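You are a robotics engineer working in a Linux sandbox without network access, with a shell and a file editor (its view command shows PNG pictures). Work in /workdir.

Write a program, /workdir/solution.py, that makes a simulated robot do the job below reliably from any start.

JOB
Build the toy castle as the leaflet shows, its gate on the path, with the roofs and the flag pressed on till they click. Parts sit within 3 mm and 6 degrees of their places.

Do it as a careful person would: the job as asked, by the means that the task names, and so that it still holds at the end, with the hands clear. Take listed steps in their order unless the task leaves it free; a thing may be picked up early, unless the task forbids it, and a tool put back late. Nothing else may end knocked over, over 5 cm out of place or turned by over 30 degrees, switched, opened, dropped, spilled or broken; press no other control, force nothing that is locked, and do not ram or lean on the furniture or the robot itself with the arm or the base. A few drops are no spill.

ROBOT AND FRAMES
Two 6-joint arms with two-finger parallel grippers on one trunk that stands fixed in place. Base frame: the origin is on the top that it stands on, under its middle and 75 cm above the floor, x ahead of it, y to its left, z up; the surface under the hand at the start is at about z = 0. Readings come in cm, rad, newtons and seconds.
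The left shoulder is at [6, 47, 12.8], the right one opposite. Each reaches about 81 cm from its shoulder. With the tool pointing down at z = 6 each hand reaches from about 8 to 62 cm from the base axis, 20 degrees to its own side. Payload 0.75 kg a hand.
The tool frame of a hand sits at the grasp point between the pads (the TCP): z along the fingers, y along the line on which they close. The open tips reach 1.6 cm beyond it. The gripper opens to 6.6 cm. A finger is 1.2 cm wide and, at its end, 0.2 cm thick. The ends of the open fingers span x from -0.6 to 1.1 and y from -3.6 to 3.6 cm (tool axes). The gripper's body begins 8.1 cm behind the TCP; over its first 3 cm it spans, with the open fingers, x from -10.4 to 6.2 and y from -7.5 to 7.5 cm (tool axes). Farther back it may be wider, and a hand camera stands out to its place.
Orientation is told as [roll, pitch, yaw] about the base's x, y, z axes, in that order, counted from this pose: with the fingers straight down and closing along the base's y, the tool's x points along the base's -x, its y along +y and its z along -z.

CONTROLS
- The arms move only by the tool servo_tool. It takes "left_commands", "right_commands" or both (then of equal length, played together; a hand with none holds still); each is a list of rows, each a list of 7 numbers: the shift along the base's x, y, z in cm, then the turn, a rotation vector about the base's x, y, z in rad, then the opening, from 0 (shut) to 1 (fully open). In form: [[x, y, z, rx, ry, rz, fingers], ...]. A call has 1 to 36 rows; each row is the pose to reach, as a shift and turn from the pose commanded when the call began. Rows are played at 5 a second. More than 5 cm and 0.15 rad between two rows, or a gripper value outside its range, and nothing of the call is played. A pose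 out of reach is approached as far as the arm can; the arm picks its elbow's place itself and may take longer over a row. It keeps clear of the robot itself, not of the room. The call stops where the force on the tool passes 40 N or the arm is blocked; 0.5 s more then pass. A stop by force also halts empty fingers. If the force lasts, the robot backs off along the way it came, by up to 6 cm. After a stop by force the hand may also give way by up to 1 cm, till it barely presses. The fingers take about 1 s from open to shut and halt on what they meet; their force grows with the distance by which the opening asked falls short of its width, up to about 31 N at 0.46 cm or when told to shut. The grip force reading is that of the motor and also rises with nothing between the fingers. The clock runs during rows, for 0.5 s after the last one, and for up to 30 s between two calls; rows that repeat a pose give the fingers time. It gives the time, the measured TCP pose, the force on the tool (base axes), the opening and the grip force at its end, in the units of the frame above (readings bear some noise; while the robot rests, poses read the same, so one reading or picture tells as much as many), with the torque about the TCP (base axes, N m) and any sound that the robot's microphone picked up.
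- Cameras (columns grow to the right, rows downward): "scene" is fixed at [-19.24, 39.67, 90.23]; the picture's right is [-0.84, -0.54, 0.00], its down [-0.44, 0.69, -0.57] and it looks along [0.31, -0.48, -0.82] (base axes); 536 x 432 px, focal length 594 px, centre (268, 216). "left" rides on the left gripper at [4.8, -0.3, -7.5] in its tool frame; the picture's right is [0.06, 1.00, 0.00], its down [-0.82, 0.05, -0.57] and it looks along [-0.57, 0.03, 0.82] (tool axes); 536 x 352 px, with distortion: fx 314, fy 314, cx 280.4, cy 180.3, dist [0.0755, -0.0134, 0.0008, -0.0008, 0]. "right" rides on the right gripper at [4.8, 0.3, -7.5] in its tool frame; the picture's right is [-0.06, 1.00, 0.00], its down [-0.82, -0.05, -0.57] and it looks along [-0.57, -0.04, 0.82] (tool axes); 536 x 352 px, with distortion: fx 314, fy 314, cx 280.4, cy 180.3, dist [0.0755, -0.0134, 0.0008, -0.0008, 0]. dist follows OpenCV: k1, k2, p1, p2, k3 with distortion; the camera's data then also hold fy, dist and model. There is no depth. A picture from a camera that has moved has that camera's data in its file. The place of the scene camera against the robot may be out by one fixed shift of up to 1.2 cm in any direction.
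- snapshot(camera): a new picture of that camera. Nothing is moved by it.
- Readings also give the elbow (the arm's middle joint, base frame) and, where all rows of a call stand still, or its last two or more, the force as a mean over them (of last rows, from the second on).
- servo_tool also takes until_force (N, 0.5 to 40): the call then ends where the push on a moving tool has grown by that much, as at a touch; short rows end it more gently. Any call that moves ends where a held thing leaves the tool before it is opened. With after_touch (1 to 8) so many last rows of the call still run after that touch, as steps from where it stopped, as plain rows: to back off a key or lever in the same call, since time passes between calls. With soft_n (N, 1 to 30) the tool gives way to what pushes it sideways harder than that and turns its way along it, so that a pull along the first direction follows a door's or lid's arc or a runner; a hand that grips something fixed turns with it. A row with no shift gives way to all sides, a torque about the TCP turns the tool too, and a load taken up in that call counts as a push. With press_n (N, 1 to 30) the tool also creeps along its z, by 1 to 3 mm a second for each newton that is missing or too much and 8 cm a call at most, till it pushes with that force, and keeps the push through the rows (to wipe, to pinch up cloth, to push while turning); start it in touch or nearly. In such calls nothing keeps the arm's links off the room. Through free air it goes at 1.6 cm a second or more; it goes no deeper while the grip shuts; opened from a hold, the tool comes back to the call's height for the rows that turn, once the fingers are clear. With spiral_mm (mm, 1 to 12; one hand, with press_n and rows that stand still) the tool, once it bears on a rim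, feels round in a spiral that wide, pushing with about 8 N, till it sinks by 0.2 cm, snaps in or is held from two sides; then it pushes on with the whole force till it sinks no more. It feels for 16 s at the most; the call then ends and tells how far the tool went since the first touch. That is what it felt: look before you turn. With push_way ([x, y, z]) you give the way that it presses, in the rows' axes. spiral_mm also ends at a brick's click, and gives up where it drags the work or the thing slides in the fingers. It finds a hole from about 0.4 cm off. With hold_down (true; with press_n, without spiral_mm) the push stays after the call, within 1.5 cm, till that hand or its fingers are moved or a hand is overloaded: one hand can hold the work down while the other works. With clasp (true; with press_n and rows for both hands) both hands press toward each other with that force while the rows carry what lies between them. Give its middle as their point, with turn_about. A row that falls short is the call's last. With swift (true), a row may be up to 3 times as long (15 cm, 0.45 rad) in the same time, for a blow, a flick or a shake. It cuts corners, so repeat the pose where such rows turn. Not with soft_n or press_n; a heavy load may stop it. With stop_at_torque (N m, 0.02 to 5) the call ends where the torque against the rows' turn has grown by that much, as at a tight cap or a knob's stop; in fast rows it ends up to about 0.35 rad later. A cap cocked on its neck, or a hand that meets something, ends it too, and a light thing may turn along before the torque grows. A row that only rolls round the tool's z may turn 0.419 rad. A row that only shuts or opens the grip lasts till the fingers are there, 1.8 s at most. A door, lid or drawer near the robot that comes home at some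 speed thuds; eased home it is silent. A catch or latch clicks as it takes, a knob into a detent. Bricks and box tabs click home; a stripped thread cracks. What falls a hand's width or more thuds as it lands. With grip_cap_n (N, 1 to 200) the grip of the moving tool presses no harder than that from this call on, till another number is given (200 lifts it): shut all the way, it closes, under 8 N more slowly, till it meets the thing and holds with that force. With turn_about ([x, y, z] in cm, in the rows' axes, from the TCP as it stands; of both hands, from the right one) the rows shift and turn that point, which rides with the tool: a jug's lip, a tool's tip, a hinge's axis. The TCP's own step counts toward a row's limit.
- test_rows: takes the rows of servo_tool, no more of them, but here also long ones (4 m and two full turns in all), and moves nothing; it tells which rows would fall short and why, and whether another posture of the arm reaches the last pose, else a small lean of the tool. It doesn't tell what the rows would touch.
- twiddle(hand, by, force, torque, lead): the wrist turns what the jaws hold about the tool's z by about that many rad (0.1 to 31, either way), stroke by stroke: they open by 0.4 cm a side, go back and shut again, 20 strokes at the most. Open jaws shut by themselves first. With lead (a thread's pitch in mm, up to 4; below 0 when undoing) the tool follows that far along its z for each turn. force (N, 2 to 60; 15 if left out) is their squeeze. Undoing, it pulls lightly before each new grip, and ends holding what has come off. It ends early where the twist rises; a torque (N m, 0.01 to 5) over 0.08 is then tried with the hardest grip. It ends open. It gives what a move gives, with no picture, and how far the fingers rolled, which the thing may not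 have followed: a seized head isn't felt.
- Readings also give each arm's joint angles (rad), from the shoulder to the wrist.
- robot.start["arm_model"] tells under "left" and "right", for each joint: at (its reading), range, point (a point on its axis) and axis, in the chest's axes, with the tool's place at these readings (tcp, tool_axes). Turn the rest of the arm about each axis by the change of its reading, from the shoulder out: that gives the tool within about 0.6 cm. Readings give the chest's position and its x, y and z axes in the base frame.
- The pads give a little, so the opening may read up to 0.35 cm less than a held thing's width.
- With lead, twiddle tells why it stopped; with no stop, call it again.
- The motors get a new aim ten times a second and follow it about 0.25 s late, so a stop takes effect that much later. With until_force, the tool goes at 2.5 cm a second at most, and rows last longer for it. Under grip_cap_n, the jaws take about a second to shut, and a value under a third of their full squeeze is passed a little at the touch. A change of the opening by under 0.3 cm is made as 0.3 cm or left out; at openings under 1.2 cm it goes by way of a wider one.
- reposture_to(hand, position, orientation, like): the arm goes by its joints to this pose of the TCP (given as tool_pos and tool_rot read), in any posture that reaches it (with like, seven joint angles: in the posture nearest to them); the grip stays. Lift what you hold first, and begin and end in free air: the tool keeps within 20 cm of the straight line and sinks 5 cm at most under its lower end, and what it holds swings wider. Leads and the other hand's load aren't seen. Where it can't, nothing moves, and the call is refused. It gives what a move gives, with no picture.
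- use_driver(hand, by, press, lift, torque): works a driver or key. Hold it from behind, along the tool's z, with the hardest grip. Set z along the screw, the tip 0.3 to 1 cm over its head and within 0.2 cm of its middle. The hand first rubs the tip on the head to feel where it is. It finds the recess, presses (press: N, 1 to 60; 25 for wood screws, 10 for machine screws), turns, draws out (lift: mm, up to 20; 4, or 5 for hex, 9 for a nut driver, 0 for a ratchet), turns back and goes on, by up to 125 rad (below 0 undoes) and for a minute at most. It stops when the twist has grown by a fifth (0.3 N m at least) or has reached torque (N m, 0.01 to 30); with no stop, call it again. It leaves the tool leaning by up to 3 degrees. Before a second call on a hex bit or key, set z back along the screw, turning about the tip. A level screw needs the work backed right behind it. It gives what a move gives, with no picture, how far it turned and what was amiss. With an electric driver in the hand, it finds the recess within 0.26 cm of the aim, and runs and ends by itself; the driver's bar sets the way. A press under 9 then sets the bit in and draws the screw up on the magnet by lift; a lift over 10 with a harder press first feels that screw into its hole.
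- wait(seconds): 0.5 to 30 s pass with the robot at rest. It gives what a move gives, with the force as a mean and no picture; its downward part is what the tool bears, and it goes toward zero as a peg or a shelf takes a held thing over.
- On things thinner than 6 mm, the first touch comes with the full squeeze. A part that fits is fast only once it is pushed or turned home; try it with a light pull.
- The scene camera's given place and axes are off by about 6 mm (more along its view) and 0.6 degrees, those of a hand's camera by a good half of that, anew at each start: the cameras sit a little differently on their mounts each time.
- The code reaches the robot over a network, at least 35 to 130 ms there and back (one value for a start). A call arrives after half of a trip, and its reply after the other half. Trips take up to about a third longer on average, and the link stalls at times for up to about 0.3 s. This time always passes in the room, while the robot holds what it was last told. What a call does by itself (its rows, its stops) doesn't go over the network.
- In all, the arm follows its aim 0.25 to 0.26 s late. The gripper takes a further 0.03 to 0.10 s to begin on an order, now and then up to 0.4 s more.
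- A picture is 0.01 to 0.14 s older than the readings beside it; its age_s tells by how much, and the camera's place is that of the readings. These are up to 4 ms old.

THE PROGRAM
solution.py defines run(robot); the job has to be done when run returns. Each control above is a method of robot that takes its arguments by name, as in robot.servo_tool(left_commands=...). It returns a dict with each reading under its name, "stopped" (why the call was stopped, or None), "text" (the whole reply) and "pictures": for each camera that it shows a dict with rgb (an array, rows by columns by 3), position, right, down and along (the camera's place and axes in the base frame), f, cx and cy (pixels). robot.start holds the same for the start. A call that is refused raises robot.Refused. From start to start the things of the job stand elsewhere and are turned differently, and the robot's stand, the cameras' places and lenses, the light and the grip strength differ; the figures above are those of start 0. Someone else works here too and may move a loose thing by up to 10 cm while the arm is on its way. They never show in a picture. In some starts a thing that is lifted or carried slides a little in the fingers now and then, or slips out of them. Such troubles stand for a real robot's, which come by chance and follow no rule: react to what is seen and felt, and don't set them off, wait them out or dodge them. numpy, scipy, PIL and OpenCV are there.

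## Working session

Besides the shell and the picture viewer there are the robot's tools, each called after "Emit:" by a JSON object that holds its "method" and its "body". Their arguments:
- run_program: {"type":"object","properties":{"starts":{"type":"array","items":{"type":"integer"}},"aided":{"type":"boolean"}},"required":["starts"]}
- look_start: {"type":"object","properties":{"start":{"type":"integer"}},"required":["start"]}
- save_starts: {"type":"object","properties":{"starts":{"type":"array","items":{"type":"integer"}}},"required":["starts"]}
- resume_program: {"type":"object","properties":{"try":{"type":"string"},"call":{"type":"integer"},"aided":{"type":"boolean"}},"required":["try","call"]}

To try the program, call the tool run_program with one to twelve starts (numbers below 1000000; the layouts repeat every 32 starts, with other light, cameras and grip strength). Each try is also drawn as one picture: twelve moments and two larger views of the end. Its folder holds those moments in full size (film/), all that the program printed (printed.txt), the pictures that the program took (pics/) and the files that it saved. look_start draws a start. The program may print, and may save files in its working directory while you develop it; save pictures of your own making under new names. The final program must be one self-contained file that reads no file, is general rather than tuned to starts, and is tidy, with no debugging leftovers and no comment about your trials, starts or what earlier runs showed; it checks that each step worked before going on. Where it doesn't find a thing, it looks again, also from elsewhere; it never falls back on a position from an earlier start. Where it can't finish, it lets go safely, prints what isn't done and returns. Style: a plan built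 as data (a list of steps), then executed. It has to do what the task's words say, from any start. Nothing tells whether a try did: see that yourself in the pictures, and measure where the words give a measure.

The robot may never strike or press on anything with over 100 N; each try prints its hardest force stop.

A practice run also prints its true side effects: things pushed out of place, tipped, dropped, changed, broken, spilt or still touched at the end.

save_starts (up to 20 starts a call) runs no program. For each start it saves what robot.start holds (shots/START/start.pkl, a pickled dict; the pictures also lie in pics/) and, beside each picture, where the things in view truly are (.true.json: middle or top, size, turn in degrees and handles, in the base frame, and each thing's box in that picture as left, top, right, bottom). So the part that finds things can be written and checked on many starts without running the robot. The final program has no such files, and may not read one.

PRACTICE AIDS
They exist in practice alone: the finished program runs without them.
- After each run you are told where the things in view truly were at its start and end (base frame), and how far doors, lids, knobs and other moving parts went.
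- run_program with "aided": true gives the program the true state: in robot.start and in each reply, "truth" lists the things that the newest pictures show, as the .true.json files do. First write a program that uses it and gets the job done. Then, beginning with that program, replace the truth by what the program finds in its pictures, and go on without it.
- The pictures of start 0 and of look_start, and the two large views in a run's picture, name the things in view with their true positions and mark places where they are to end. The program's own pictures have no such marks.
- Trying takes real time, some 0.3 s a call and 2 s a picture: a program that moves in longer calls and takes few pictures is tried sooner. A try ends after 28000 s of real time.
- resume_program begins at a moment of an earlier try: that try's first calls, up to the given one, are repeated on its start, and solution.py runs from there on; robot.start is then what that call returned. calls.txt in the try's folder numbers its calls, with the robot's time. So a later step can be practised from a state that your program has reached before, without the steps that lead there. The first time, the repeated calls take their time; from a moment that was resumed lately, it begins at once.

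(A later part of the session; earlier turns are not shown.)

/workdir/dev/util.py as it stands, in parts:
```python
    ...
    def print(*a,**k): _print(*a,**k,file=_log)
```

Emit:
{"method": "run_program", "body": {"starts": [7012,7013,7014,7015,7016,7017,7018,7019,7020,7021,7022,7023]}}

```text
start 7012: the program ran to its end; ended at 1052 s after 788 calls; force stops 0; side effects: none; picture: runs/048_start7012/film.png
truly, at the start (base frame, cm): castle base middle [24.1, -4.9, 0.7], turned -93.0 degrees; short tower middle [36.6, 19.7, 3.9], turned -10.0 degrees; short tower middle [33.0, 9.4, 3.9], turned -179.0 degrees; tall tower middle [23.7, 16.3, 5.2], turned 114.0 degrees; castle wall middle [23.9, -31.2, 3.6], turned -95.0 degrees; castle wall middle [28.9, -31.7, 3.6], turned -95.0 degrees; gate wall middle [24.4, -19.7, 2.9], turned -27.0 degrees; portcullis middle [31.7, -42.4, 4.6], turned -95.0 degrees; tower roof middle [14.7, 14.5, 2.5], turned -110.0 degrees; tower roof middle [9.0, 22.8, 2.5], turned 89.0 degrees; tower roof middle [21.6, 32.4, 2.5], turned -132.0 degrees; toy flag middle [36.4, -18.4, 0.4], turned 72.0 degrees; leaflet middle [52.5, -14.1, 13.3], turned -89.0 degrees; slotted board middle [28.5, -35.6, 1.2], turned -95.0 degrees
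truly, at the end (base frame, cm): castle base middle [24.0, -5.0, 0.7], turned -92.0 degrees; short tower middle [18.2, -11.3, 4.4], turned 59.0 degrees; short tower middle [18.6, 1.7, 4.4], turned -63.0 degrees; tall tower middle [29.7, -5.1, 5.7], turned 178.0 degrees; castle wall middle [24.1, -1.7, 4.0], turned 149.0 degrees; castle wall middle [23.9, -8.2, 4.0], turned 28.0 degrees; gate wall middle [18.3, -4.8, 4.2], turned -92.0 degrees; portcullis middle [18.4, -4.8, 5.0], turned 88.0 degrees; tower roof middle [18.6, 1.7, 10.2], turned -123.0 degrees; tower roof middle [18.2, -11.3, 10.2], turned 120.0 degrees; tower roof middle [29.7, -5.1, 12.8], turned 58.0 degrees; toy flag middle [28.5, -5.1, 17.2], turned 178.0 degrees; slotted board middle [28.2, -35.6, 1.2], turned -96.0 degrees; leaflet middle [52.5, -14.1, 13.3], turned -89.0 degrees
The castle is built.

start 7013: the program ran to its end; ended at 1258 s after 892 calls; force stops 0; side effects: none; picture: runs/048_start7013/film.png
truly, at the start (base frame, cm): castle base middle [25.8, -5.4, 0.7], turned 147.0 degrees; short tower middle [30.7, 38.1, 3.9], turned -171.0 degrees; short tower middle [13.8, 35.6, 3.9], turned -177.0 degrees; tall tower middle [34.6, 19.8, 5.2], turned 133.0 degrees; castle wall middle [29.8, -29.9, 3.6], turned -102.0 degrees; castle wall middle [34.7, -30.9, 3.6], turned -102.0 degrees; gate wall middle [10.6, -10.6, 2.9], turned -155.0 degrees; portcullis middle [36.3, -41.9, 4.6], turned -102.0 degrees; tower roof middle [28.2, 30.1, 2.5], turned 54.0 degrees; tower roof middle [42.5, 37.7, 2.5], turned -108.0 degrees; tower roof middle [26.7, 19.8, 2.5], turned 98.0 degrees; toy flag middle [31.5, -18.5, 0.4], turned 10.0 degrees; slotted board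 middle [33.9, -34.7, 1.2], turned -102.0 degrees; leaflet middle [56.9, 1.0, 13.3], turned -76.0 degrees
truly, at the end (base frame, cm): castle base middle [26.0, -5.5, 0.7], turned 148.0 degrees; short tower middle [34.5, -4.3, 4.4], turned 178.0 degrees; short tower middle [23.6, 2.7, 4.4], turned -62.0 degrees; tall tower middle [23.0, -10.3, 5.7], turned 58.0 degrees; castle wall middle [28.8, -7.3, 4.0], turned 28.0 degrees; castle wall middle [23.3, -3.8, 4.0], turned -93.0 degrees; gate wall middle [29.1, -0.8, 4.2], turned 148.0 degrees; portcullis middle [29.2, -0.8, 5.0], turned -33.0 degrees; tower roof middle [34.5, -4.3, 10.2], turned -2.0 degrees; tower roof middle [23.6, 2.7, 10.2], turned 178.0 degrees; tower roof middle [23.0, -10.3, 12.8], turned 57.0 degrees; toy flag middle [23.7, -9.3, 17.2], turned 57.0 degrees; slotted board middle [33.8, -34.8, 1.2], turned -102.0 degrees
Setback: the left arm was stopped: stopped in row 7 (left hand): the held thing left the tool; the commanded pose is now the measured one
The castle is built.

start 7014: the program ran to its end; ended at 1227 s after 949 calls; force stops 0; side effects: none; picture: runs/048_start7014/film.png
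truly, at the start (base frame, cm): castle base middle [27.3, -10.2, 0.7], turned -4.0 degrees; short tower middle [26.5, 6.0, 3.9], turned -135.0 degrees; short tower middle [48.6, 25.4, 3.9], turned 106.0 degrees; tall tower middle [33.5, 23.4, 5.2], turned 32.0 degrees; castle wall middle [26.8, -29.1, 3.6], turned -91.0 degrees; castle wall middle [31.8, -29.3, 3.6], turned -91.0 degrees; gate wall middle [11.9, -28.4, 2.9], turned 31.0 degrees; portcullis middle [35.5, -39.7, 4.6], turned -91.0 degrees; tower roof middle [39.1, 33.7, 2.5], turned -18.0 degrees; tower roof middle [21.8, 16.9, 2.5], turned -168.0 degrees; tower roof middle [10.1, 19.3, 2.5], turned -14.0 degrees; toy flag middle [23.6, -51.6, 0.4], turned 98.0 degrees; leaflet middle [54.0, -12.4, 13.3], turned -93.0 degrees; slotted board middle [31.7, -33.2, 1.2], turned -91.0 degrees
truly, at the end (base frame, cm): castle base middle [27.4, -10.0, 0.7], turned -5.0 degrees; short tower middle [20.5, -15.1, 4.4], turned 26.0 degrees; short tower middle [33.5, -16.2, 4.4], turned 146.0 degrees; tall tower middle [27.9, -4.4, 5.7], turned -94.0 degrees; castle wall middle [24.2, -9.7, 4.0], turned -124.0 degrees; castle wall middle [30.7, -10.2, 4.0], turned 116.0 degrees; gate wall middle [27.0, -15.6, 4.2], turned -5.0 degrees; portcullis middle [27.0, -15.6, 5.0], turned -5.0 degrees; tower roof middle [33.5, -16.2, 10.2], turned -155.0 degrees; tower roof middle [20.5, -15.1, 10.2], turned -154.0 degrees; tower roof middle [27.9, -4.4, 12.8], turned 26.0 degrees; toy flag middle [27.8, -5.5, 17.2], turned -94.0 degrees; slotted board middle [31.7, -33.2, 1.2], turned -91.0 degrees
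The castle is built.

start 7015: the program ran to its end; ended at 1403 s after 998 calls; force stops 0; side effects: none; picture: runs/048_start7015/film.png
truly, at the start (base frame, cm): castle base middle [26.8, 1.8, 0.7], turned 103.0 degrees; short tower middle [47.5, 30.3, 3.9], turned 22.0 degrees; short tower middle [40.1, 42.9, 3.9], turned -75.0 degrees; tall tower middle [17.0, 37.6, 5.2], turned -121.0 degrees; castle wall middle [25.3, -19.5, 3.6], turned -90.0 degrees; castle wall middle [30.3, -19.5, 3.6], turned -90.0 degrees; gate wall middle [18.1, -31.2, 2.9], turned -100.0 degrees; portcullis middle [34.2, -29.9, 4.6], turned -90.0 degrees; tower roof middle [37.4, 24.9, 2.5], turned -73.0 degrees; tower roof middle [18.1, 18.9, 2.5], turned -65.0 degrees; tower roof middle [33.8, 34.3, 2.5], turned 71.0 degrees; toy flag middle [48.0, -33.6, 0.4], turned -80.0 degrees; slotted board middle [30.3, -23.4, 1.2], turned -90.0 degrees; leaflet middle [54.1, -3.6, 13.3], turned -96.0 degrees
truly, at the end (base frame, cm): castle base middle [27.2, 2.0, 0.7], turned 103.0 degrees; short tower middle [34.1, -3.1, 4.4], turned 132.0 degrees; short tower middle [31.2, 9.6, 4.4], turned -105.0 degrees; tall tower middle [21.6, 0.7, 5.7], turned 13.0 degrees; castle wall middle [27.8, -1.2, 4.0], turned -16.0 degrees; castle wall middle [26.4, 5.0, 4.0], turned -137.0 degrees; gate wall middle [32.7, 3.2, 4.2], turned -77.0 degrees; portcullis middle [32.8, 3.2, 5.0], turned -77.0 degrees; tower roof middle [34.1, -3.1, 10.2], turned 11.0 degrees; tower roof middle [31.2, 9.6, 10.2], turned -165.0 degrees; tower roof middle [21.6, 0.7, 12.8], turned -167.0 degrees; toy flag middle [22.8, 0.9, 17.2], turned 14.0 degrees; slotted board middle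 [30.2, -23.5, 1.2], turned -90.0 degrees
The castle is built.

start 7016: the program ran to its end; ended at 1143 s after 868 calls; force stops 0; side effects: none; picture: runs/048_start7016/film.png
truly, at the start (base frame, cm): castle base middle [22.4, 3.7, 0.7], turned 149.0 degrees; short tower middle [27.6, 31.9, 3.9], turned 94.0 degrees; short tower middle [39.9, 33.1, 3.9], turned 55.0 degrees; tall tower middle [34.4, 24.4, 5.2], turned -69.0 degrees; castle wall middle [23.6, -17.1, 3.6], turned -91.0 degrees; castle wall middle [28.6, -17.2, 3.6], turned -91.0 degrees; gate wall middle [39.1, -35.6, 0.8], turned 75.0 degrees; portcullis middle [32.3, -27.7, 4.6], turned -91.0 degrees; tower roof middle [19.8, 25.0, 2.5], turned -19.0 degrees; tower roof middle [32.7, 43.5, 2.5], turned 176.0 degrees; tower roof middle [5.6, 28.8, 2.5], turned 174.0 degrees; toy flag middle [50.9, -41.7, 0.4], turned -102.0 degrees; slotted board middle [28.5, -21.1, 1.2], turned -91.0 degrees; leaflet middle [58.3, 2.7, 13.3], turned -80.0 degrees
truly, at the end (base frame, cm): castle base middle [22.6, 3.3, 0.7], turned 149.0 degrees; short tower middle [31.1, 4.8, 4.4], turned 180.0 degrees; short tower middle [19.8, 11.5, 4.4], turned -60.0 degrees; tall tower middle [19.7, -1.5, 5.7], turned 60.0 degrees; castle wall middle [25.3, 1.7, 4.0], turned -151.0 degrees; castle wall middle [19.8, 5.1, 4.0], turned 89.0 degrees; gate wall middle [25.5, 8.2, 4.2], turned -31.0 degrees; portcullis middle [25.5, 8.2, 5.0], turned -30.0 degrees; tower roof middle [31.1, 4.8, 10.2], turned 120.0 degrees; tower roof middle [19.8, 11.5, 10.2], turned 60.0 degrees; tower roof middle [19.7, -1.5, 12.8], turned -119.0 degrees; toy flag middle [20.3, -0.5, 17.2], turned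 59.0 degrees; slotted board middle [28.4, -21.2, 1.2], turned -91.0 degrees
The castle is built.

start 7017: the program ran to its end; ended at 1380 s after 1012 calls; force stops 0; side effects: none; picture: runs/048_start7017/film.png
truly, at the start (base frame, cm): castle base middle [29.9, -3.0, 0.7], turned -116.0 degrees; short tower middle [19.4, 43.9, 3.9], turned -80.0 degrees; short tower middle [11.8, 30.6, 3.9], turned 41.0 degrees; tall tower middle [56.1, 21.3, 5.2], turned -23.0 degrees; castle wall middle [21.9, -28.2, 3.6], turned -85.0 degrees; castle wall middle [26.9, -27.8, 3.6], turned -85.0 degrees; gate wall middle [22.3, -47.2, 0.9], turned -112.0 degrees; portcullis middle [31.6, -37.8, 4.6], turned -85.0 degrees; tower roof middle [28.4, 26.7, 2.5], turned 102.0 degrees; tower roof middle [8.1, 13.1, 2.5], turned -98.0 degrees; tower roof middle [37.9, 25.6, 2.5], turned 37.0 degrees; toy flag middle [46.3, -36.1, 0.4], turned -79.0 degrees; slotted board middle [27.2, -31.6, 1.2], turned -85.0 degrees; leaflet middle [58.9, -8.5, 13.3], turned -86.0 degrees
truly, at the end (base frame, cm): castle base middle [30.1, -3.1, 0.7], turned -115.0 degrees; short tower middle [27.7, 5.2, 4.4], turned -85.0 degrees; short tower middle [22.2, -6.5, 4.4], turned 35.0 degrees; tall tower middle [35.2, -5.5, 5.7], turned 156.0 degrees; castle wall middle [31.4, -0.1, 4.0], turned 124.0 degrees; castle wall middle [28.8, -6.0, 4.0], turned 4.0 degrees; gate wall middle [25.0, -0.6, 4.2], turned 65.0 degrees; portcullis middle [25.0, -0.6, 5.0], turned -115.0 degrees; tower roof middle [22.2, -6.5, 10.2], turned -25.0 degrees; tower roof middle [27.7, 5.2, 10.2], turned -85.0 degrees; tower roof middle [35.2, -5.5, 12.8], turned -84.0 degrees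; toy flag middle [34.1, -5.0, 17.2], turned 155.0 degrees; slotted board middle [27.1, -31.7, 1.2], turned -85.0 degrees
Setback: the gate is not where it was
The castle is built.

start 7018: the program ran to its end; ended at 1135 s after 859 calls; force stops 0; side effects: none; picture: runs/048_start7018/film.png
truly, at the start (base frame, cm): castle base middle [29.2, -5.7, 0.7], turned -172.0 degrees; short tower middle [52.2, 28.0, 3.9], turned 47.0 degrees; short tower middle [15.5, 19.0, 3.9], turned 24.0 degrees; tall tower middle [31.8, 27.3, 5.2], turned 66.0 degrees; castle wall middle [20.9, -31.5, 3.6], turned -78.0 degrees; gate wall middle [31.1, -49.0, 2.9], turned 110.0 degrees; portcullis middle [31.8, -39.8, 4.6], turned -78.0 degrees; tower roof middle [14.3, 27.9, 2.5], turned 53.0 degrees; tower roof middle [24.3, 44.3, 2.5], turned 34.0 degrees; tower roof middle [21.6, 10.0, 2.5], turned -6.0 degrees; toy flag middle [41.6, -26.0, 0.4], turned 74.0 degrees; leaflet middle [56.5, -3.9, 13.3], turned -94.0 degrees; slotted board middle [26.7, -34.2, 1.2], turned -78.0 degrees
truly, at the end (base frame, cm): castle base middle [29.3, -6.3, 0.7], turned -173.0 degrees; short tower middle [22.2, -1.5, 4.4], turned -23.0 degrees; short tower middle [35.1, 0.1, 4.4], turned -143.0 degrees; tall tower middle [30.0, -11.9, 5.7], turned 97.0 degrees; castle wall middle [32.6, -5.9, 4.0], turned -113.0 degrees; castle wall middle [26.1, -6.7, 4.0], turned -53.0 degrees; gate wall middle [28.6, -0.7, 4.2], turned -173.0 degrees; portcullis middle [28.5, -0.8, 5.0], turned -173.0 degrees; tower roof middle [22.2, -1.5, 10.2], turned 96.0 degrees; tower roof middle [35.1, 0.1, 10.2], turned -143.0 degrees; tower roof middle [30.0, -11.9, 12.8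], turned -143.0 degrees; toy flag middle [29.9, -10.7, 17.2], turned 97.0 degrees; slotted board middle [26.3, -34.4, 1.2], turned -78.0 degrees
The castle is built.

start 7019: the program ran to its end; ended at 1135 s after 866 calls; force stops 0; side effects: none; picture: runs/048_start7019/film.png
truly, at the start (base frame, cm): castle base middle [22.4, 6.1, 0.7], turned 175.0 degrees; short tower middle [38.5, 24.7, 3.9], turned -173.0 degrees; short tower middle [6.4, 15.5, 3.9], turned 107.0 degrees; tall tower middle [29.8, 26.4, 5.2], turned -73.0 degrees; castle wall middle [19.6, -25.5, 3.6], turned -69.0 degrees; castle wall middle [24.3, -23.7, 3.6], turned -69.0 degrees; gate wall middle [48.2, -26.8, 2.9], turned 169.0 degrees; portcullis middle [31.6, -32.1, 4.6], turned -69.0 degrees; tower roof middle [36.8, 36.5, 2.5], turned -148.0 degrees; tower roof middle [24.8, 47.5, 2.5], turned 67.0 degrees; tower roof middle [15.3, 36.1, 2.5], turned 78.0 degrees; toy flag middle [21.0, -16.8, 0.8], turned -132.0 degrees; leaflet middle [55.2, 3.2, 13.3], turned -90.0 degrees; slotted board middle [25.7, -27.4, 1.2], turned -69.0 degrees
truly, at the end (base frame, cm): castle base middle [22.4, 5.8, 0.7], turned 175.0 degrees; short tower middle [16.4, 11.9, 4.4], turned -34.0 degrees; short tower middle [29.4, 10.8, 4.4], turned -155.0 degrees; tall tower middle [21.9, 0.1, 5.7], turned 85.0 degrees; castle wall middle [25.6, 5.4, 4.0], turned -125.0 degrees; castle wall middle [19.2, 6.0, 4.0], turned -65.0 degrees; gate wall middle [22.8, 11.4, 4.2], turned 175.0 degrees; portcullis middle [22.7, 11.4, 5.0], turned -5.0 degrees; tower roof middle [29.4, 10.8, 10.2], turned 26.0 degrees; tower roof middle [16.4, 11.9, 10.2], turned 26.0 degrees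; tower roof middle [21.9, 0.1, 12.8], turned 146.0 degrees; toy flag middle [22.0, 1.3, 17.2], turned 85.0 degrees; slotted board middle [25.2, -27.6, 1.2], turned -69.0 degrees
The castle is built.

start 7020: the program ran to its end; ended at 1416 s after 1077 calls; force stops 0; side effects: none; picture: runs/048_start7020/film.png
truly, at the start (base frame, cm): castle base middle [31.2, -6.0, 0.7], turned -103.0 degrees; short tower middle [9.5, 3.1, 3.9], turned 150.0 degrees; short tower middle [29.1, 33.1, 3.9], turned 177.0 degrees; tall tower middle [18.9, 30.7, 5.2], turned 78.0 degrees; castle wall middle [27.8, -29.7, 3.6], turned -94.0 degrees; castle wall middle [32.8, -30.0, 3.6], turned -94.0 degrees; gate wall middle [48.7, -43.1, 2.9], turned -92.0 degrees; portcullis middle [36.0, -40.7, 4.6], turned -94.0 degrees; tower roof middle [22.7, 12.6, 2.5], turned 176.0 degrees; tower roof middle [38.6, 15.7, 2.5], turned -146.0 degrees; tower roof middle [12.0, 20.3, 2.5], turned -92.0 degrees; toy flag middle [11.7, -34.8, 0.4], turned -51.0 degrees; leaflet middle [56.7, -13.0, 13.3], turned -95.0 degrees; slotted board middle [32.6, -33.9, 1.2], turned -94.0 degrees
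truly, at the end (base frame, cm): castle base middle [31.4, -6.1, 0.7], turned -103.0 degrees; short tower middle [24.5, -11.2, 4.4], turned 47.0 degrees; short tower middle [27.4, 1.5, 4.4], turned -72.0 degrees; tall tower middle [36.9, -7.3, 5.7], turned 168.0 degrees; castle wall middle [32.1, -2.9, 4.0], turned -43.0 degrees; castle wall middle [30.7, -9.2, 4.0], turned 17.0 degrees; gate wall middle [26.0, -4.8, 4.2], turned 77.0 degrees; portcullis middle [26.0, -4.8, 5.0], turned -103.0 degrees; tower roof middle [27.4, 1.5, 10.2], turned 48.0 degrees; tower roof middle [24.5, -11.2, 10.2], turned -73.0 degrees; tower roof middle [36.9, -7.3, 12.8], turned -12.0 degrees; toy flag middle [35.8, -7.1, 17.2], turned 167.0 degrees; slotted board middle [32.5, -34.0, 1.2], turned -94.0 degrees
Setback: the left wall has to be gripped anew
The castle is built.

start 7021: the program ran to its end; ended at 1204 s after 922 calls; force stops 0; side effects: none; picture: runs/048_start7021/film.png
truly, at the start (base frame, cm): castle base middle [27.5, 7.6, 0.7], turned 9.0 degrees; short tower middle [31.1, 29.0, 3.9], turned -39.0 degrees; short tower middle [21.1, 29.3, 3.9], turned 67.0 degrees; tall tower middle [47.2, 23.0, 5.2], turned -43.0 degrees; castle wall middle [26.2, -14.1, 3.6], turned -91.0 degrees; castle wall middle [31.2, -14.2, 3.6], turned -91.0 degrees; gate wall middle [42.3, -24.6, 0.9], turned 71.0 degrees; portcullis middle [34.9, -24.7, 4.6], turned -91.0 degrees; tower roof middle [44.9, 48.2, 2.5], turned 175.0 degrees; tower roof middle [42.4, 34.5, 2.5], turned -10.0 degrees; tower roof middle [35.8, 45.6, 2.5], turned -169.0 degrees; toy flag middle [4.2, -13.2, 0.4], turned -140.0 degrees; slotted board middle [31.2, -18.1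, 1.2], turned -91.0 degrees; leaflet middle [55.2, -5.2, 13.3], turned -89.0 degrees
truly, at the end (base frame, cm): castle base middle [27.8, 7.4, 0.7], turned 8.0 degrees; short tower middle [22.2, 0.9, 4.4], turned 38.0 degrees; short tower middle [35.1, 2.7, 4.4], turned 158.0 degrees; tall tower middle [27.1, 13.0, 5.7], turned -82.0 degrees; castle wall middle [24.7, 7.0, 4.0], turned 68.0 degrees; castle wall middle [31.1, 7.9, 4.0], turned -52.0 degrees; gate wall middle [28.7, 1.8, 4.2], turned -172.0 degrees; portcullis middle [28.8, 1.8, 5.0], turned -172.0 degrees; tower roof middle [35.1, 2.7, 10.2], turned -82.0 degrees; tower roof middle [22.2, 0.9, 10.2], turned -142.0 degrees; tower roof middle [27.1, 13.0, 12.8], turned 98.0 degrees; toy flag middle [27.2, 11.8, 17.2], turned -82.0 degrees; slotted board middle [31.0, -18.2, 1.2], turned -92.0 degrees
Setback: the dark roof is not where it was
The castle is built.

start 7022: the program ran to its end; ended at 1131 s after 825 calls; force stops 0; side effects: none; picture: runs/048_start7022/film.png
truly, at the start (base frame, cm): castle base middle [25.2, 0.0, 0.7], turned -107.0 degrees; short tower middle [28.1, 27.1, 3.9], turned -87.0 degrees; short tower middle [39.9, 43.4, 3.9], turned 46.0 degrees; tall tower middle [53.4, 34.2, 5.2], turned 141.0 degrees; castle wall middle [23.5, -30.4, 3.6], turned -58.0 degrees; castle wall middle [27.8, -27.7, 3.6], turned -58.0 degrees; gate wall middle [7.6, -14.1, 2.9], turned -63.0 degrees; portcullis middle [36.6, -34.4, 4.6], turned -58.0 degrees; tower roof middle [54.2, 22.8, 2.5], turned 47.0 degrees; tower roof middle [37.5, 29.9, 2.5], turned 13.0 degrees; tower roof middle [23.4, 35.3, 2.5], turned -113.0 degrees; toy flag middle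 [35.1, -20.5, 0.8], turned 93.0 degrees; leaflet middle [56.0, -14.3, 13.3], turned -83.0 degrees; slotted board middle [29.9, -31.0, 1.2], turned -58.0 degrees
truly, at the end (base frame, cm): castle base middle [25.4, -0.3, 0.7], turned -107.0 degrees; short tower middle [21.9, 7.5, 4.4], turned -76.0 degrees; short tower middle [18.1, -4.9, 4.4], turned 43.0 degrees; tall tower middle [30.8, -1.9, 5.7], turned 163.0 degrees; castle wall middle [26.3, 2.8, 4.0], turned -46.0 degrees; castle wall middle [24.5, -3.3, 4.0], turned 13.0 degrees; gate wall middle [20.0, 1.3, 4.2], turned -107.0 degrees; portcullis middle [20.1, 1.3, 5.0], turned -107.0 degrees; tower roof middle [21.9, 7.5, 10.2], turned -75.0 degrees; tower roof middle [18.1, -4.9, 10.2], turned -137.0 degrees; tower roof middle [30.8, -1.9, 12.8], turned 164.0 degrees; toy flag middle [29.7, -1.6, 17.2], turned 164.0 degrees; slotted board middle [30.0, -31.3, 1.2], turned -59.0 degrees
The castle is built.

start 7023: the program ran to its end; ended at 1111 s after 789 calls; force stops 0; side effects: none; picture: runs/048_start7023/film.png
truly, at the start (base frame, cm): castle base middle [25.2, -0.9, 0.7], turned -19.0 degrees; short tower middle [36.7, 17.4, 3.9], turned 54.0 degrees; short tower middle [21.9, 17.8, 3.9], turned 32.0 degrees; tall tower middle [46.0, 30.5, 5.2], turned -54.0 degrees; castle wall middle [22.9, -21.4, 3.6], turned -111.0 degrees; castle wall middle [27.6, -23.2, 3.6], turned -111.0 degrees; gate wall middle [46.3, -33.4, 2.9], turned 138.0 degrees; portcullis middle [27.5, -34.3, 4.6], turned -111.0 degrees; tower roof middle [28.6, 53.1, 2.5], turned -170.0 degrees; tower roof middle [6.2, 19.5, 2.5], turned 63.0 degrees; tower roof middle [54.4, 29.9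, 2.5], turned 70.0 degrees; toy flag middle [20.6, -34.8, 1.3], turned -157.0 degrees; leaflet middle [52.5, -4.6, 13.3], turned -94.0 degrees; slotted board middle [26.2, -26.8, 1.2], turned -111.0 degrees
truly, at the end (base frame, cm): castle base middle [25.2, -1.0, 0.7], turned -19.0 degrees; short tower middle [29.5, -8.5, 4.4], turned 130.0 degrees; short tower middle [17.2, -4.2, 4.4], turned 11.0 degrees; tall tower middle [27.2, 4.3, 5.7], turned -109.0 degrees; castle wall middle [22.2, 0.1, 4.0], turned -140.0 degrees; castle wall middle [28.4, -2.1, 4.0], turned 101.0 degrees; gate wall middle [23.5, -6.3, 4.2], turned 161.0 degrees; portcullis middle [23.5, -6.4, 5.0], turned 161.0 degrees; tower roof middle [29.5, -8.5, 10.2], turned 131.0 degrees; tower roof middle [17.2, -4.2, 10.2], turned 131.0 degrees; tower roof middle [27.2, 4.3, 12.8], turned -50.0 degrees; toy flag middle [26.8, 3.2, 17.2], turned -109.0 degrees; slotted board middle [26.1, -26.8, 1.2], turned -111.0 degrees
The castle is built.
```

```bash
cd /workdir && cat > dev/judge.py <<'E'
import sys,numpy as np
# line: start | base x y yaw | 11 parts x y z yaw (short,short,tall,wall,wall,gate,port,roof,roof,red,flag)
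def R(a): a=np.radians(a); return np.array([[np.cos(a),-np.sin(a)],[np.sin(a),np.cos(a)]])
r=13/3**.5; P=lambda b,d:R(b)@[d,0]
sh=[(P(210,r),30),(P(330,r),150)]
want=[(sh,4.4,360),(sh,4.4,360),([(P(90,r),-90)],5.7,360)]+[([(P(150,r/2),240),(P(30,r/2),120)],4.0,180)]*2+[([(P(270,r/2),0)],4.2,180),([(P(270,r/2),0)],5.0,180),(sh,10.15,60),(sh,10.15,60),([(P(90,r),-90)],12.75,60),([(P(90,r-1.17),-90)],17.2,360)]
for l in sys.stdin:
    v=[float(x) for x in l.replace(';',' ').split()]
    if not v: continue
    o=np.array(v[1:3])+R(v[3])@[0,-1.85]; D=[];A=[]
    for (opts,z,per),p in zip(want,np.reshape(v[4:],(-1,4))):
        q=R(-v[3])@(p[:2]-o); xy,yaw=min(opts,key=lambda e:np.linalg.norm(e[0]-q))
        D.append(np.hypot(np.linalg.norm(xy-q),p[2]-z)); A.append(abs((p[3]-v[3]-yaw+per/2)%per-per/2))
    print(int(v[0]),len(D),'parts; worst %.1f mm, %.0f deg'%(10*max(D),max(A)))
E
python3 dev/judge.py <<'E'
7012 24.0 -5.0 -92; 18.2 -11.3 4.4 59; 18.6 1.7 4.4 -63; 29.7 -5.1 5.7 178; 24.1 -1.7 4.0 149; 23.9 -8.2 4.0 28; 18.3 -4.8 4.2 -92; 18.4 -4.8 5.0 88; 18.6 1.7 10.2 -123; 18.2 -11.3 10.2 120; 29.7 -5.1 12.8 58; 28.5 -5.1 17.2 178
7013 26.0 -5.5 148; 34.5 -4.3 4.4 178; 23.6 2.7 4.4 -62; 23.0 -10.3 5.7 58; 28.8 -7.3 4.0 28; 23.3 -3.8 4.0 -93; 29.1 -0.8 4.2 148; 29.2 -0.8 5.0 -33; 34.5 -4.3 10.2 -2; 23.6 2.7 10.2 178; 23.0 -10.3 12.8 57; 23.7 -9.3 17.2 57
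7014 27.4 -10.0 -5; 20.5 -15.1 4.4 26; 33.5 -16.2 4.4 146; 27.9 -4.4 5.7 -94; 24.2 -9.7 4.0 -124; 30.7 -10.2 4.0 116; 27.0 -15.6 4.2 -5; 27.0 -15.6 5.0 -5; 33.5 -16.2 10.2 -155; 20.5 -15.1 10.2 -154; 27.9 -4.4 12.8 26; 27.8 -5.5 17.2 -94
7015 27.2 2.0 103; 34.1 -3.1 4.4 132; 31.2 9.6 4.4 -105; 21.6 0.7 5.7 13; 27.8 -1.2 4.0 -16; 26.4 5.0 4.0 -137; 32.7 3.2 4.2 -77; 32.8 3.2 5.0 -77; 34.1 -3.1 10.2 11; 31.2 9.6 10.2 -165; 21.6 0.7 12.8 -167; 22.8 0.9 17.2 14
7016 22.6 3.3 149; 31.1 4.8 4.4 180; 19.8 11.5 4.4 -60; 19.7 -1.5 5.7 60; 25.3 1.7 4.0 -151; 19.8 5.1 4.0 89; 25.5 8.2 4.2 -31; 25.5 8.2 5.0 -30; 31.1 4.8 10.2 120; 19.8 11.5 10.2 60; 19.7 -1.5 12.8 -119; 20.3 -0.5 17.2 59
7017 30.1 -3.1 -115; 27.7 5.2 4.4 -85; 22.2 -6.5 4.4 35; 35.2 -5.5 5.7 156; 31.4 -0.1 4.0 124; 28.8 -6.0 4.0 4; 25.0 -0.6 4.2 65; 25.0 -0.6 5.0 -115; 22.2 -6.5 10.2 -25; 27.7 5.2 10.2 -85; 35.2 -5.5 12.8 -84; 34.1 -5.0 17.2 155
7018 29.3 -6.3 -173; 22.2 -1.5 4.4 -23; 35.1 0.1 4.4 -143; 30.0 -11.9 5.7 97; 32.6 -5.9 4.0 -113; 26.1 -6.7 4.0 -53; 28.6 -0.7 4.2 -173; 28.5 -0.8 5.0 -173; 22.2 -1.5 10.2 96; 35.1 0.1 10.2 -143; 30.0 -11.9 12.8 -143; 29.9 -10.7 17.2 97
7019 22.4 5.8 175; 16.4 11.9 4.4 -34; 29.4 10.8 4.4 -155; 21.9 0.1 5.7 85; 25.6 5.4 4.0 -125; 19.2 6.0 4.0 -65; 22.8 11.4 4.2 175; 22.7 11.4 5.0 -5; 29.4 10.8 10.2 26; 16.4 11.9 10.2 26; 21.9 0.1 12.8 146; 22.0 1.3 17.2 85
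7020 31.4 -6.1 -103; 24.5 -11.2 4.4 47; 27.4 1.5 4.4 -72; 36.9 -7.3 5.7 168; 32.1 -2.9 4.0 -43; 30.7 -9.2 4.0 17; 26.0 -4.8 4.2 77; 26.0 -4.8 5.0 -103; 27.4 1.5 10.2 48; 24.5 -11.2 10.2 -73; 36.9 -7.3 12.8 -12; 35.8 -7.1 17.2 167
7021 27.8 7.4 8; 22.2 0.9 4.4 38; 35.1 2.7 4.4 158; 27.1 13.0 5.7 -82; 24.7 7.0 4.0 68; 31.1 7.9 4.0 -52; 28.7 1.8 4.2 -172; 28.8 1.8 5.0 -172; 35.1 2.7 10.2 -82; 22.2 0.9 10.2 -142; 27.1 13.0 12.8 98; 27.2 11.8 17.2 -82
7022 25.4 -0.3 -107; 21.9 7.5 4.4 -76; 18.1 -4.9 4.4 43; 30.8 -1.9 5.7 163; 26.3 2.8 4.0 -46; 24.5 -3.3 4.0 13; 20.0 1.3 4.2 -107; 20.1 1.3 5.0 -107; 21.9 7.5 10.2 -75; 18.1 -4.9 10.2 -137; 30.8 -1.9 12.8 164; 29.7 -1.6 17.2 164
7023 25.2 -1.0 -19; 29.5 -8.5 4.4 130; 17.2 -4.2 4.4 11; 27.2 4.3 5.7 -109; 22.2 0.1 4.0 -140; 28.4 -2.1 4.0 101; 23.5 -6.3 4.2 161; 23.5 -6.4 5.0 161; 29.5 -8.5 10.2 131; 17.2 -4.2 10.2 131; 27.2 4.3 12.8 -50; 26.8 3.2 17.2 -109
E
head -c 600 runs/048_start7013/calls.txt; ls runs/048_start7013
```

```text
7012 11 parts; worst 1.2 mm, 2 deg
7013 11 parts; worst 2.4 mm, 1 deg
7014 11 parts; worst 1.3 mm, 1 deg
7015 11 parts; worst 1.7 mm, 2 deg
7016 11 parts; worst 1.5 mm, 2 deg
7017 11 parts; worst 1.5 mm, 1 deg
7018 11 parts; worst 1.3 mm, 1 deg
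7019 11 parts; worst 1.9 mm, 1 deg
7020 11 parts; worst 0.9 mm, 1 deg
7021 11 parts; worst 2.3 mm, 0 deg
7022 11 parts; worst 1.2 mm, 2 deg
7023 11 parts; worst 1.7 mm, 1 deg
1 1.2 s servo_tool
2 2.6 s servo_tool
3 3.8 s servo_tool
4 5.2 s servo_tool
5 6.6 s servo_tool
6 8.8 s servo_tool
7 8.9 s snapshot
8 11.5 s servo_tool
9 15.6 s servo_tool
10 15.7 s snapshot
11 19.8 s servo_tool
12 23.1 s servo_tool
13 23.2 s snapshot
14 27.0 s servo_tool
15 27.1 s snapshot
16 34.7 s servo_tool
17 34.8 s snapshot
18 38.0 s servo_tool
19 40.9 s servo_tool
20 41.0 s snapshot
21 43.5 s servo_tool
22 43.7 s snapshot
23 49.9 s servo_tool
24 50.0 s snapshot
25 54.5 s servo_tool
26 56.7 s servo_tool
27 56.8 s snapshot
28 59.2 s servo_tool
29 61.4 s servo_tool
30 61.5 s snapshot
31 70.calls.txt
film
film.png
pics
printed.txt
solution.py
```

View /workdir/runs/048_start7013/film.png

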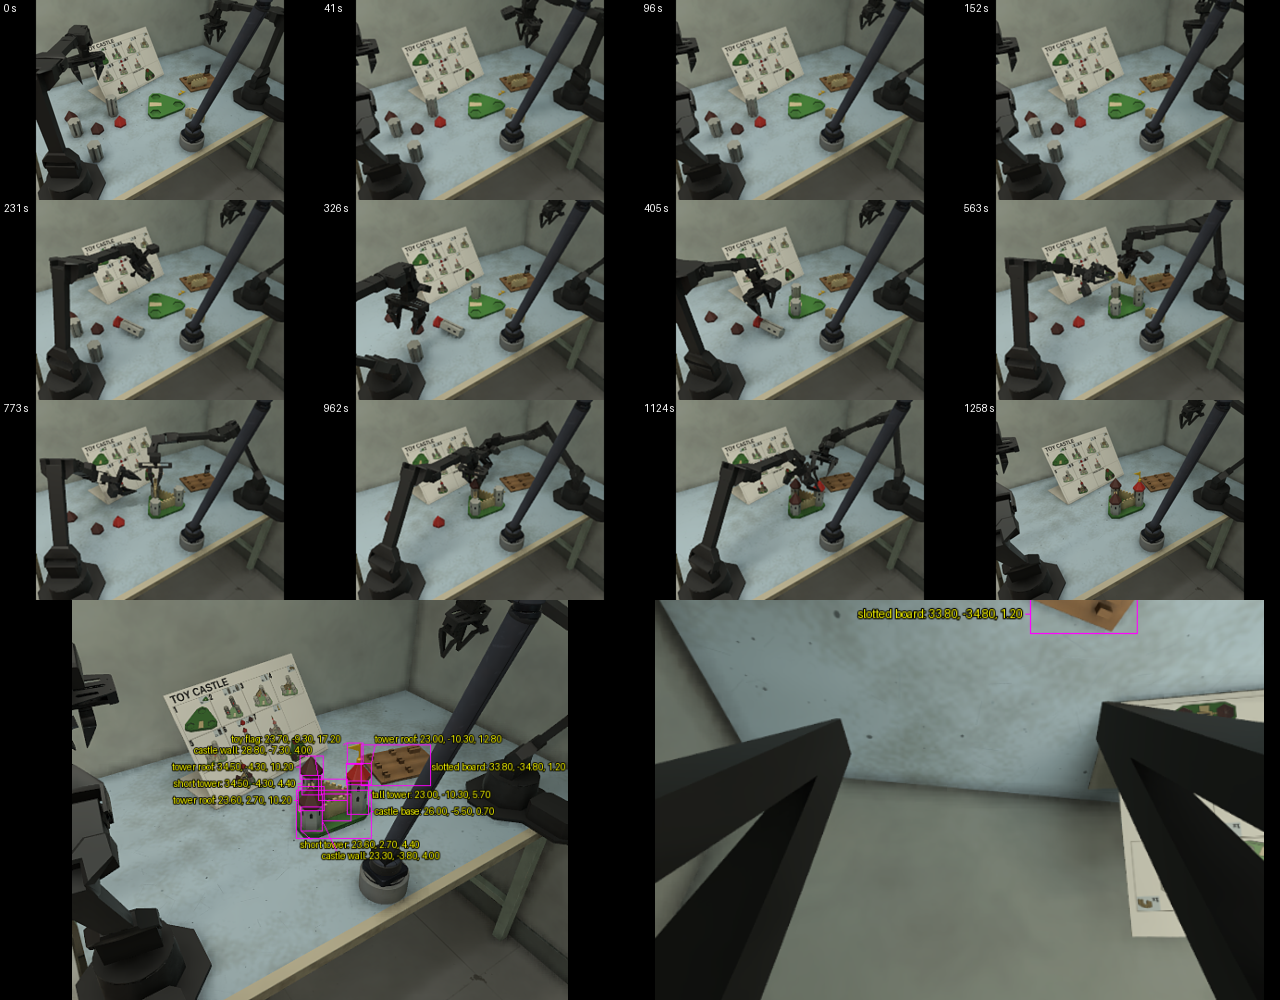

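```bash
cd /workdir && cmp solution.py dev/release_048.py && echo same && wc -l solution.py && python3 -m py_compile solution.py && grep -nE "open\(|np\.load|pickle|imwrite|imread|truth|\.save\(" solution.py | head; cat dev/judge.py; ls
```

```text
same
2763 solution.py
import sys,numpy as np
# line: start | base x y yaw | 11 parts x y z yaw (short,short,tall,wall,wall,gate,port,roof,roof,red,flag)
def R(a): a=np.radians(a); return np.array([[np.cos(a),-np.sin(a)],[np.sin(a),np.cos(a)]])
r=13/3**.5; P=lambda b,d:R(b)@[d,0]
sh=[(P(210,r),30),(P(330,r),150)]
want=[(sh,4.4,360),(sh,4.4,360),([(P(90,r),-90)],5.7,360)]+[([(P(150,r/2),240),(P(30,r/2),120)],4.0,180)]*2+[([(P(270,r/2),0)],4.2,180),([(P(270,r/2),0)],5.0,180),(sh,10.15,60),(sh,10.15,60),([(P(90,r),-90)],12.75,60),([(P(90,r-1.17),-90)],17.2,360)]
for l in sys.stdin:
    v=[float(x) for x in l.replace(';',' ').split()]
    if not v: continue
    o=np.array(v[1:3])+R(v[3])@[0,-1.85]; D=[];A=[]
    for (opts,z,per),p in zip(want,np.reshape(v[4:],(-1,4))):
        q=R(-v[3])@(p[:2]-o); xy,yaw=min(opts,key=lambda e:np.linalg.norm(e[0]-q))
        D.append(np.hypot(np.linalg.norm(xy-q),p[2]-z)); A.append(abs((p[3]-v[3]-yaw+per/2)%per-per/2))
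    print(int(v[0]),len(D),'parts; worst %.1f mm, %.0f deg'%(10*max(D),max(A)))
__pycache__
dev
pics
runs
shots
solution.py
src
start0
view
```

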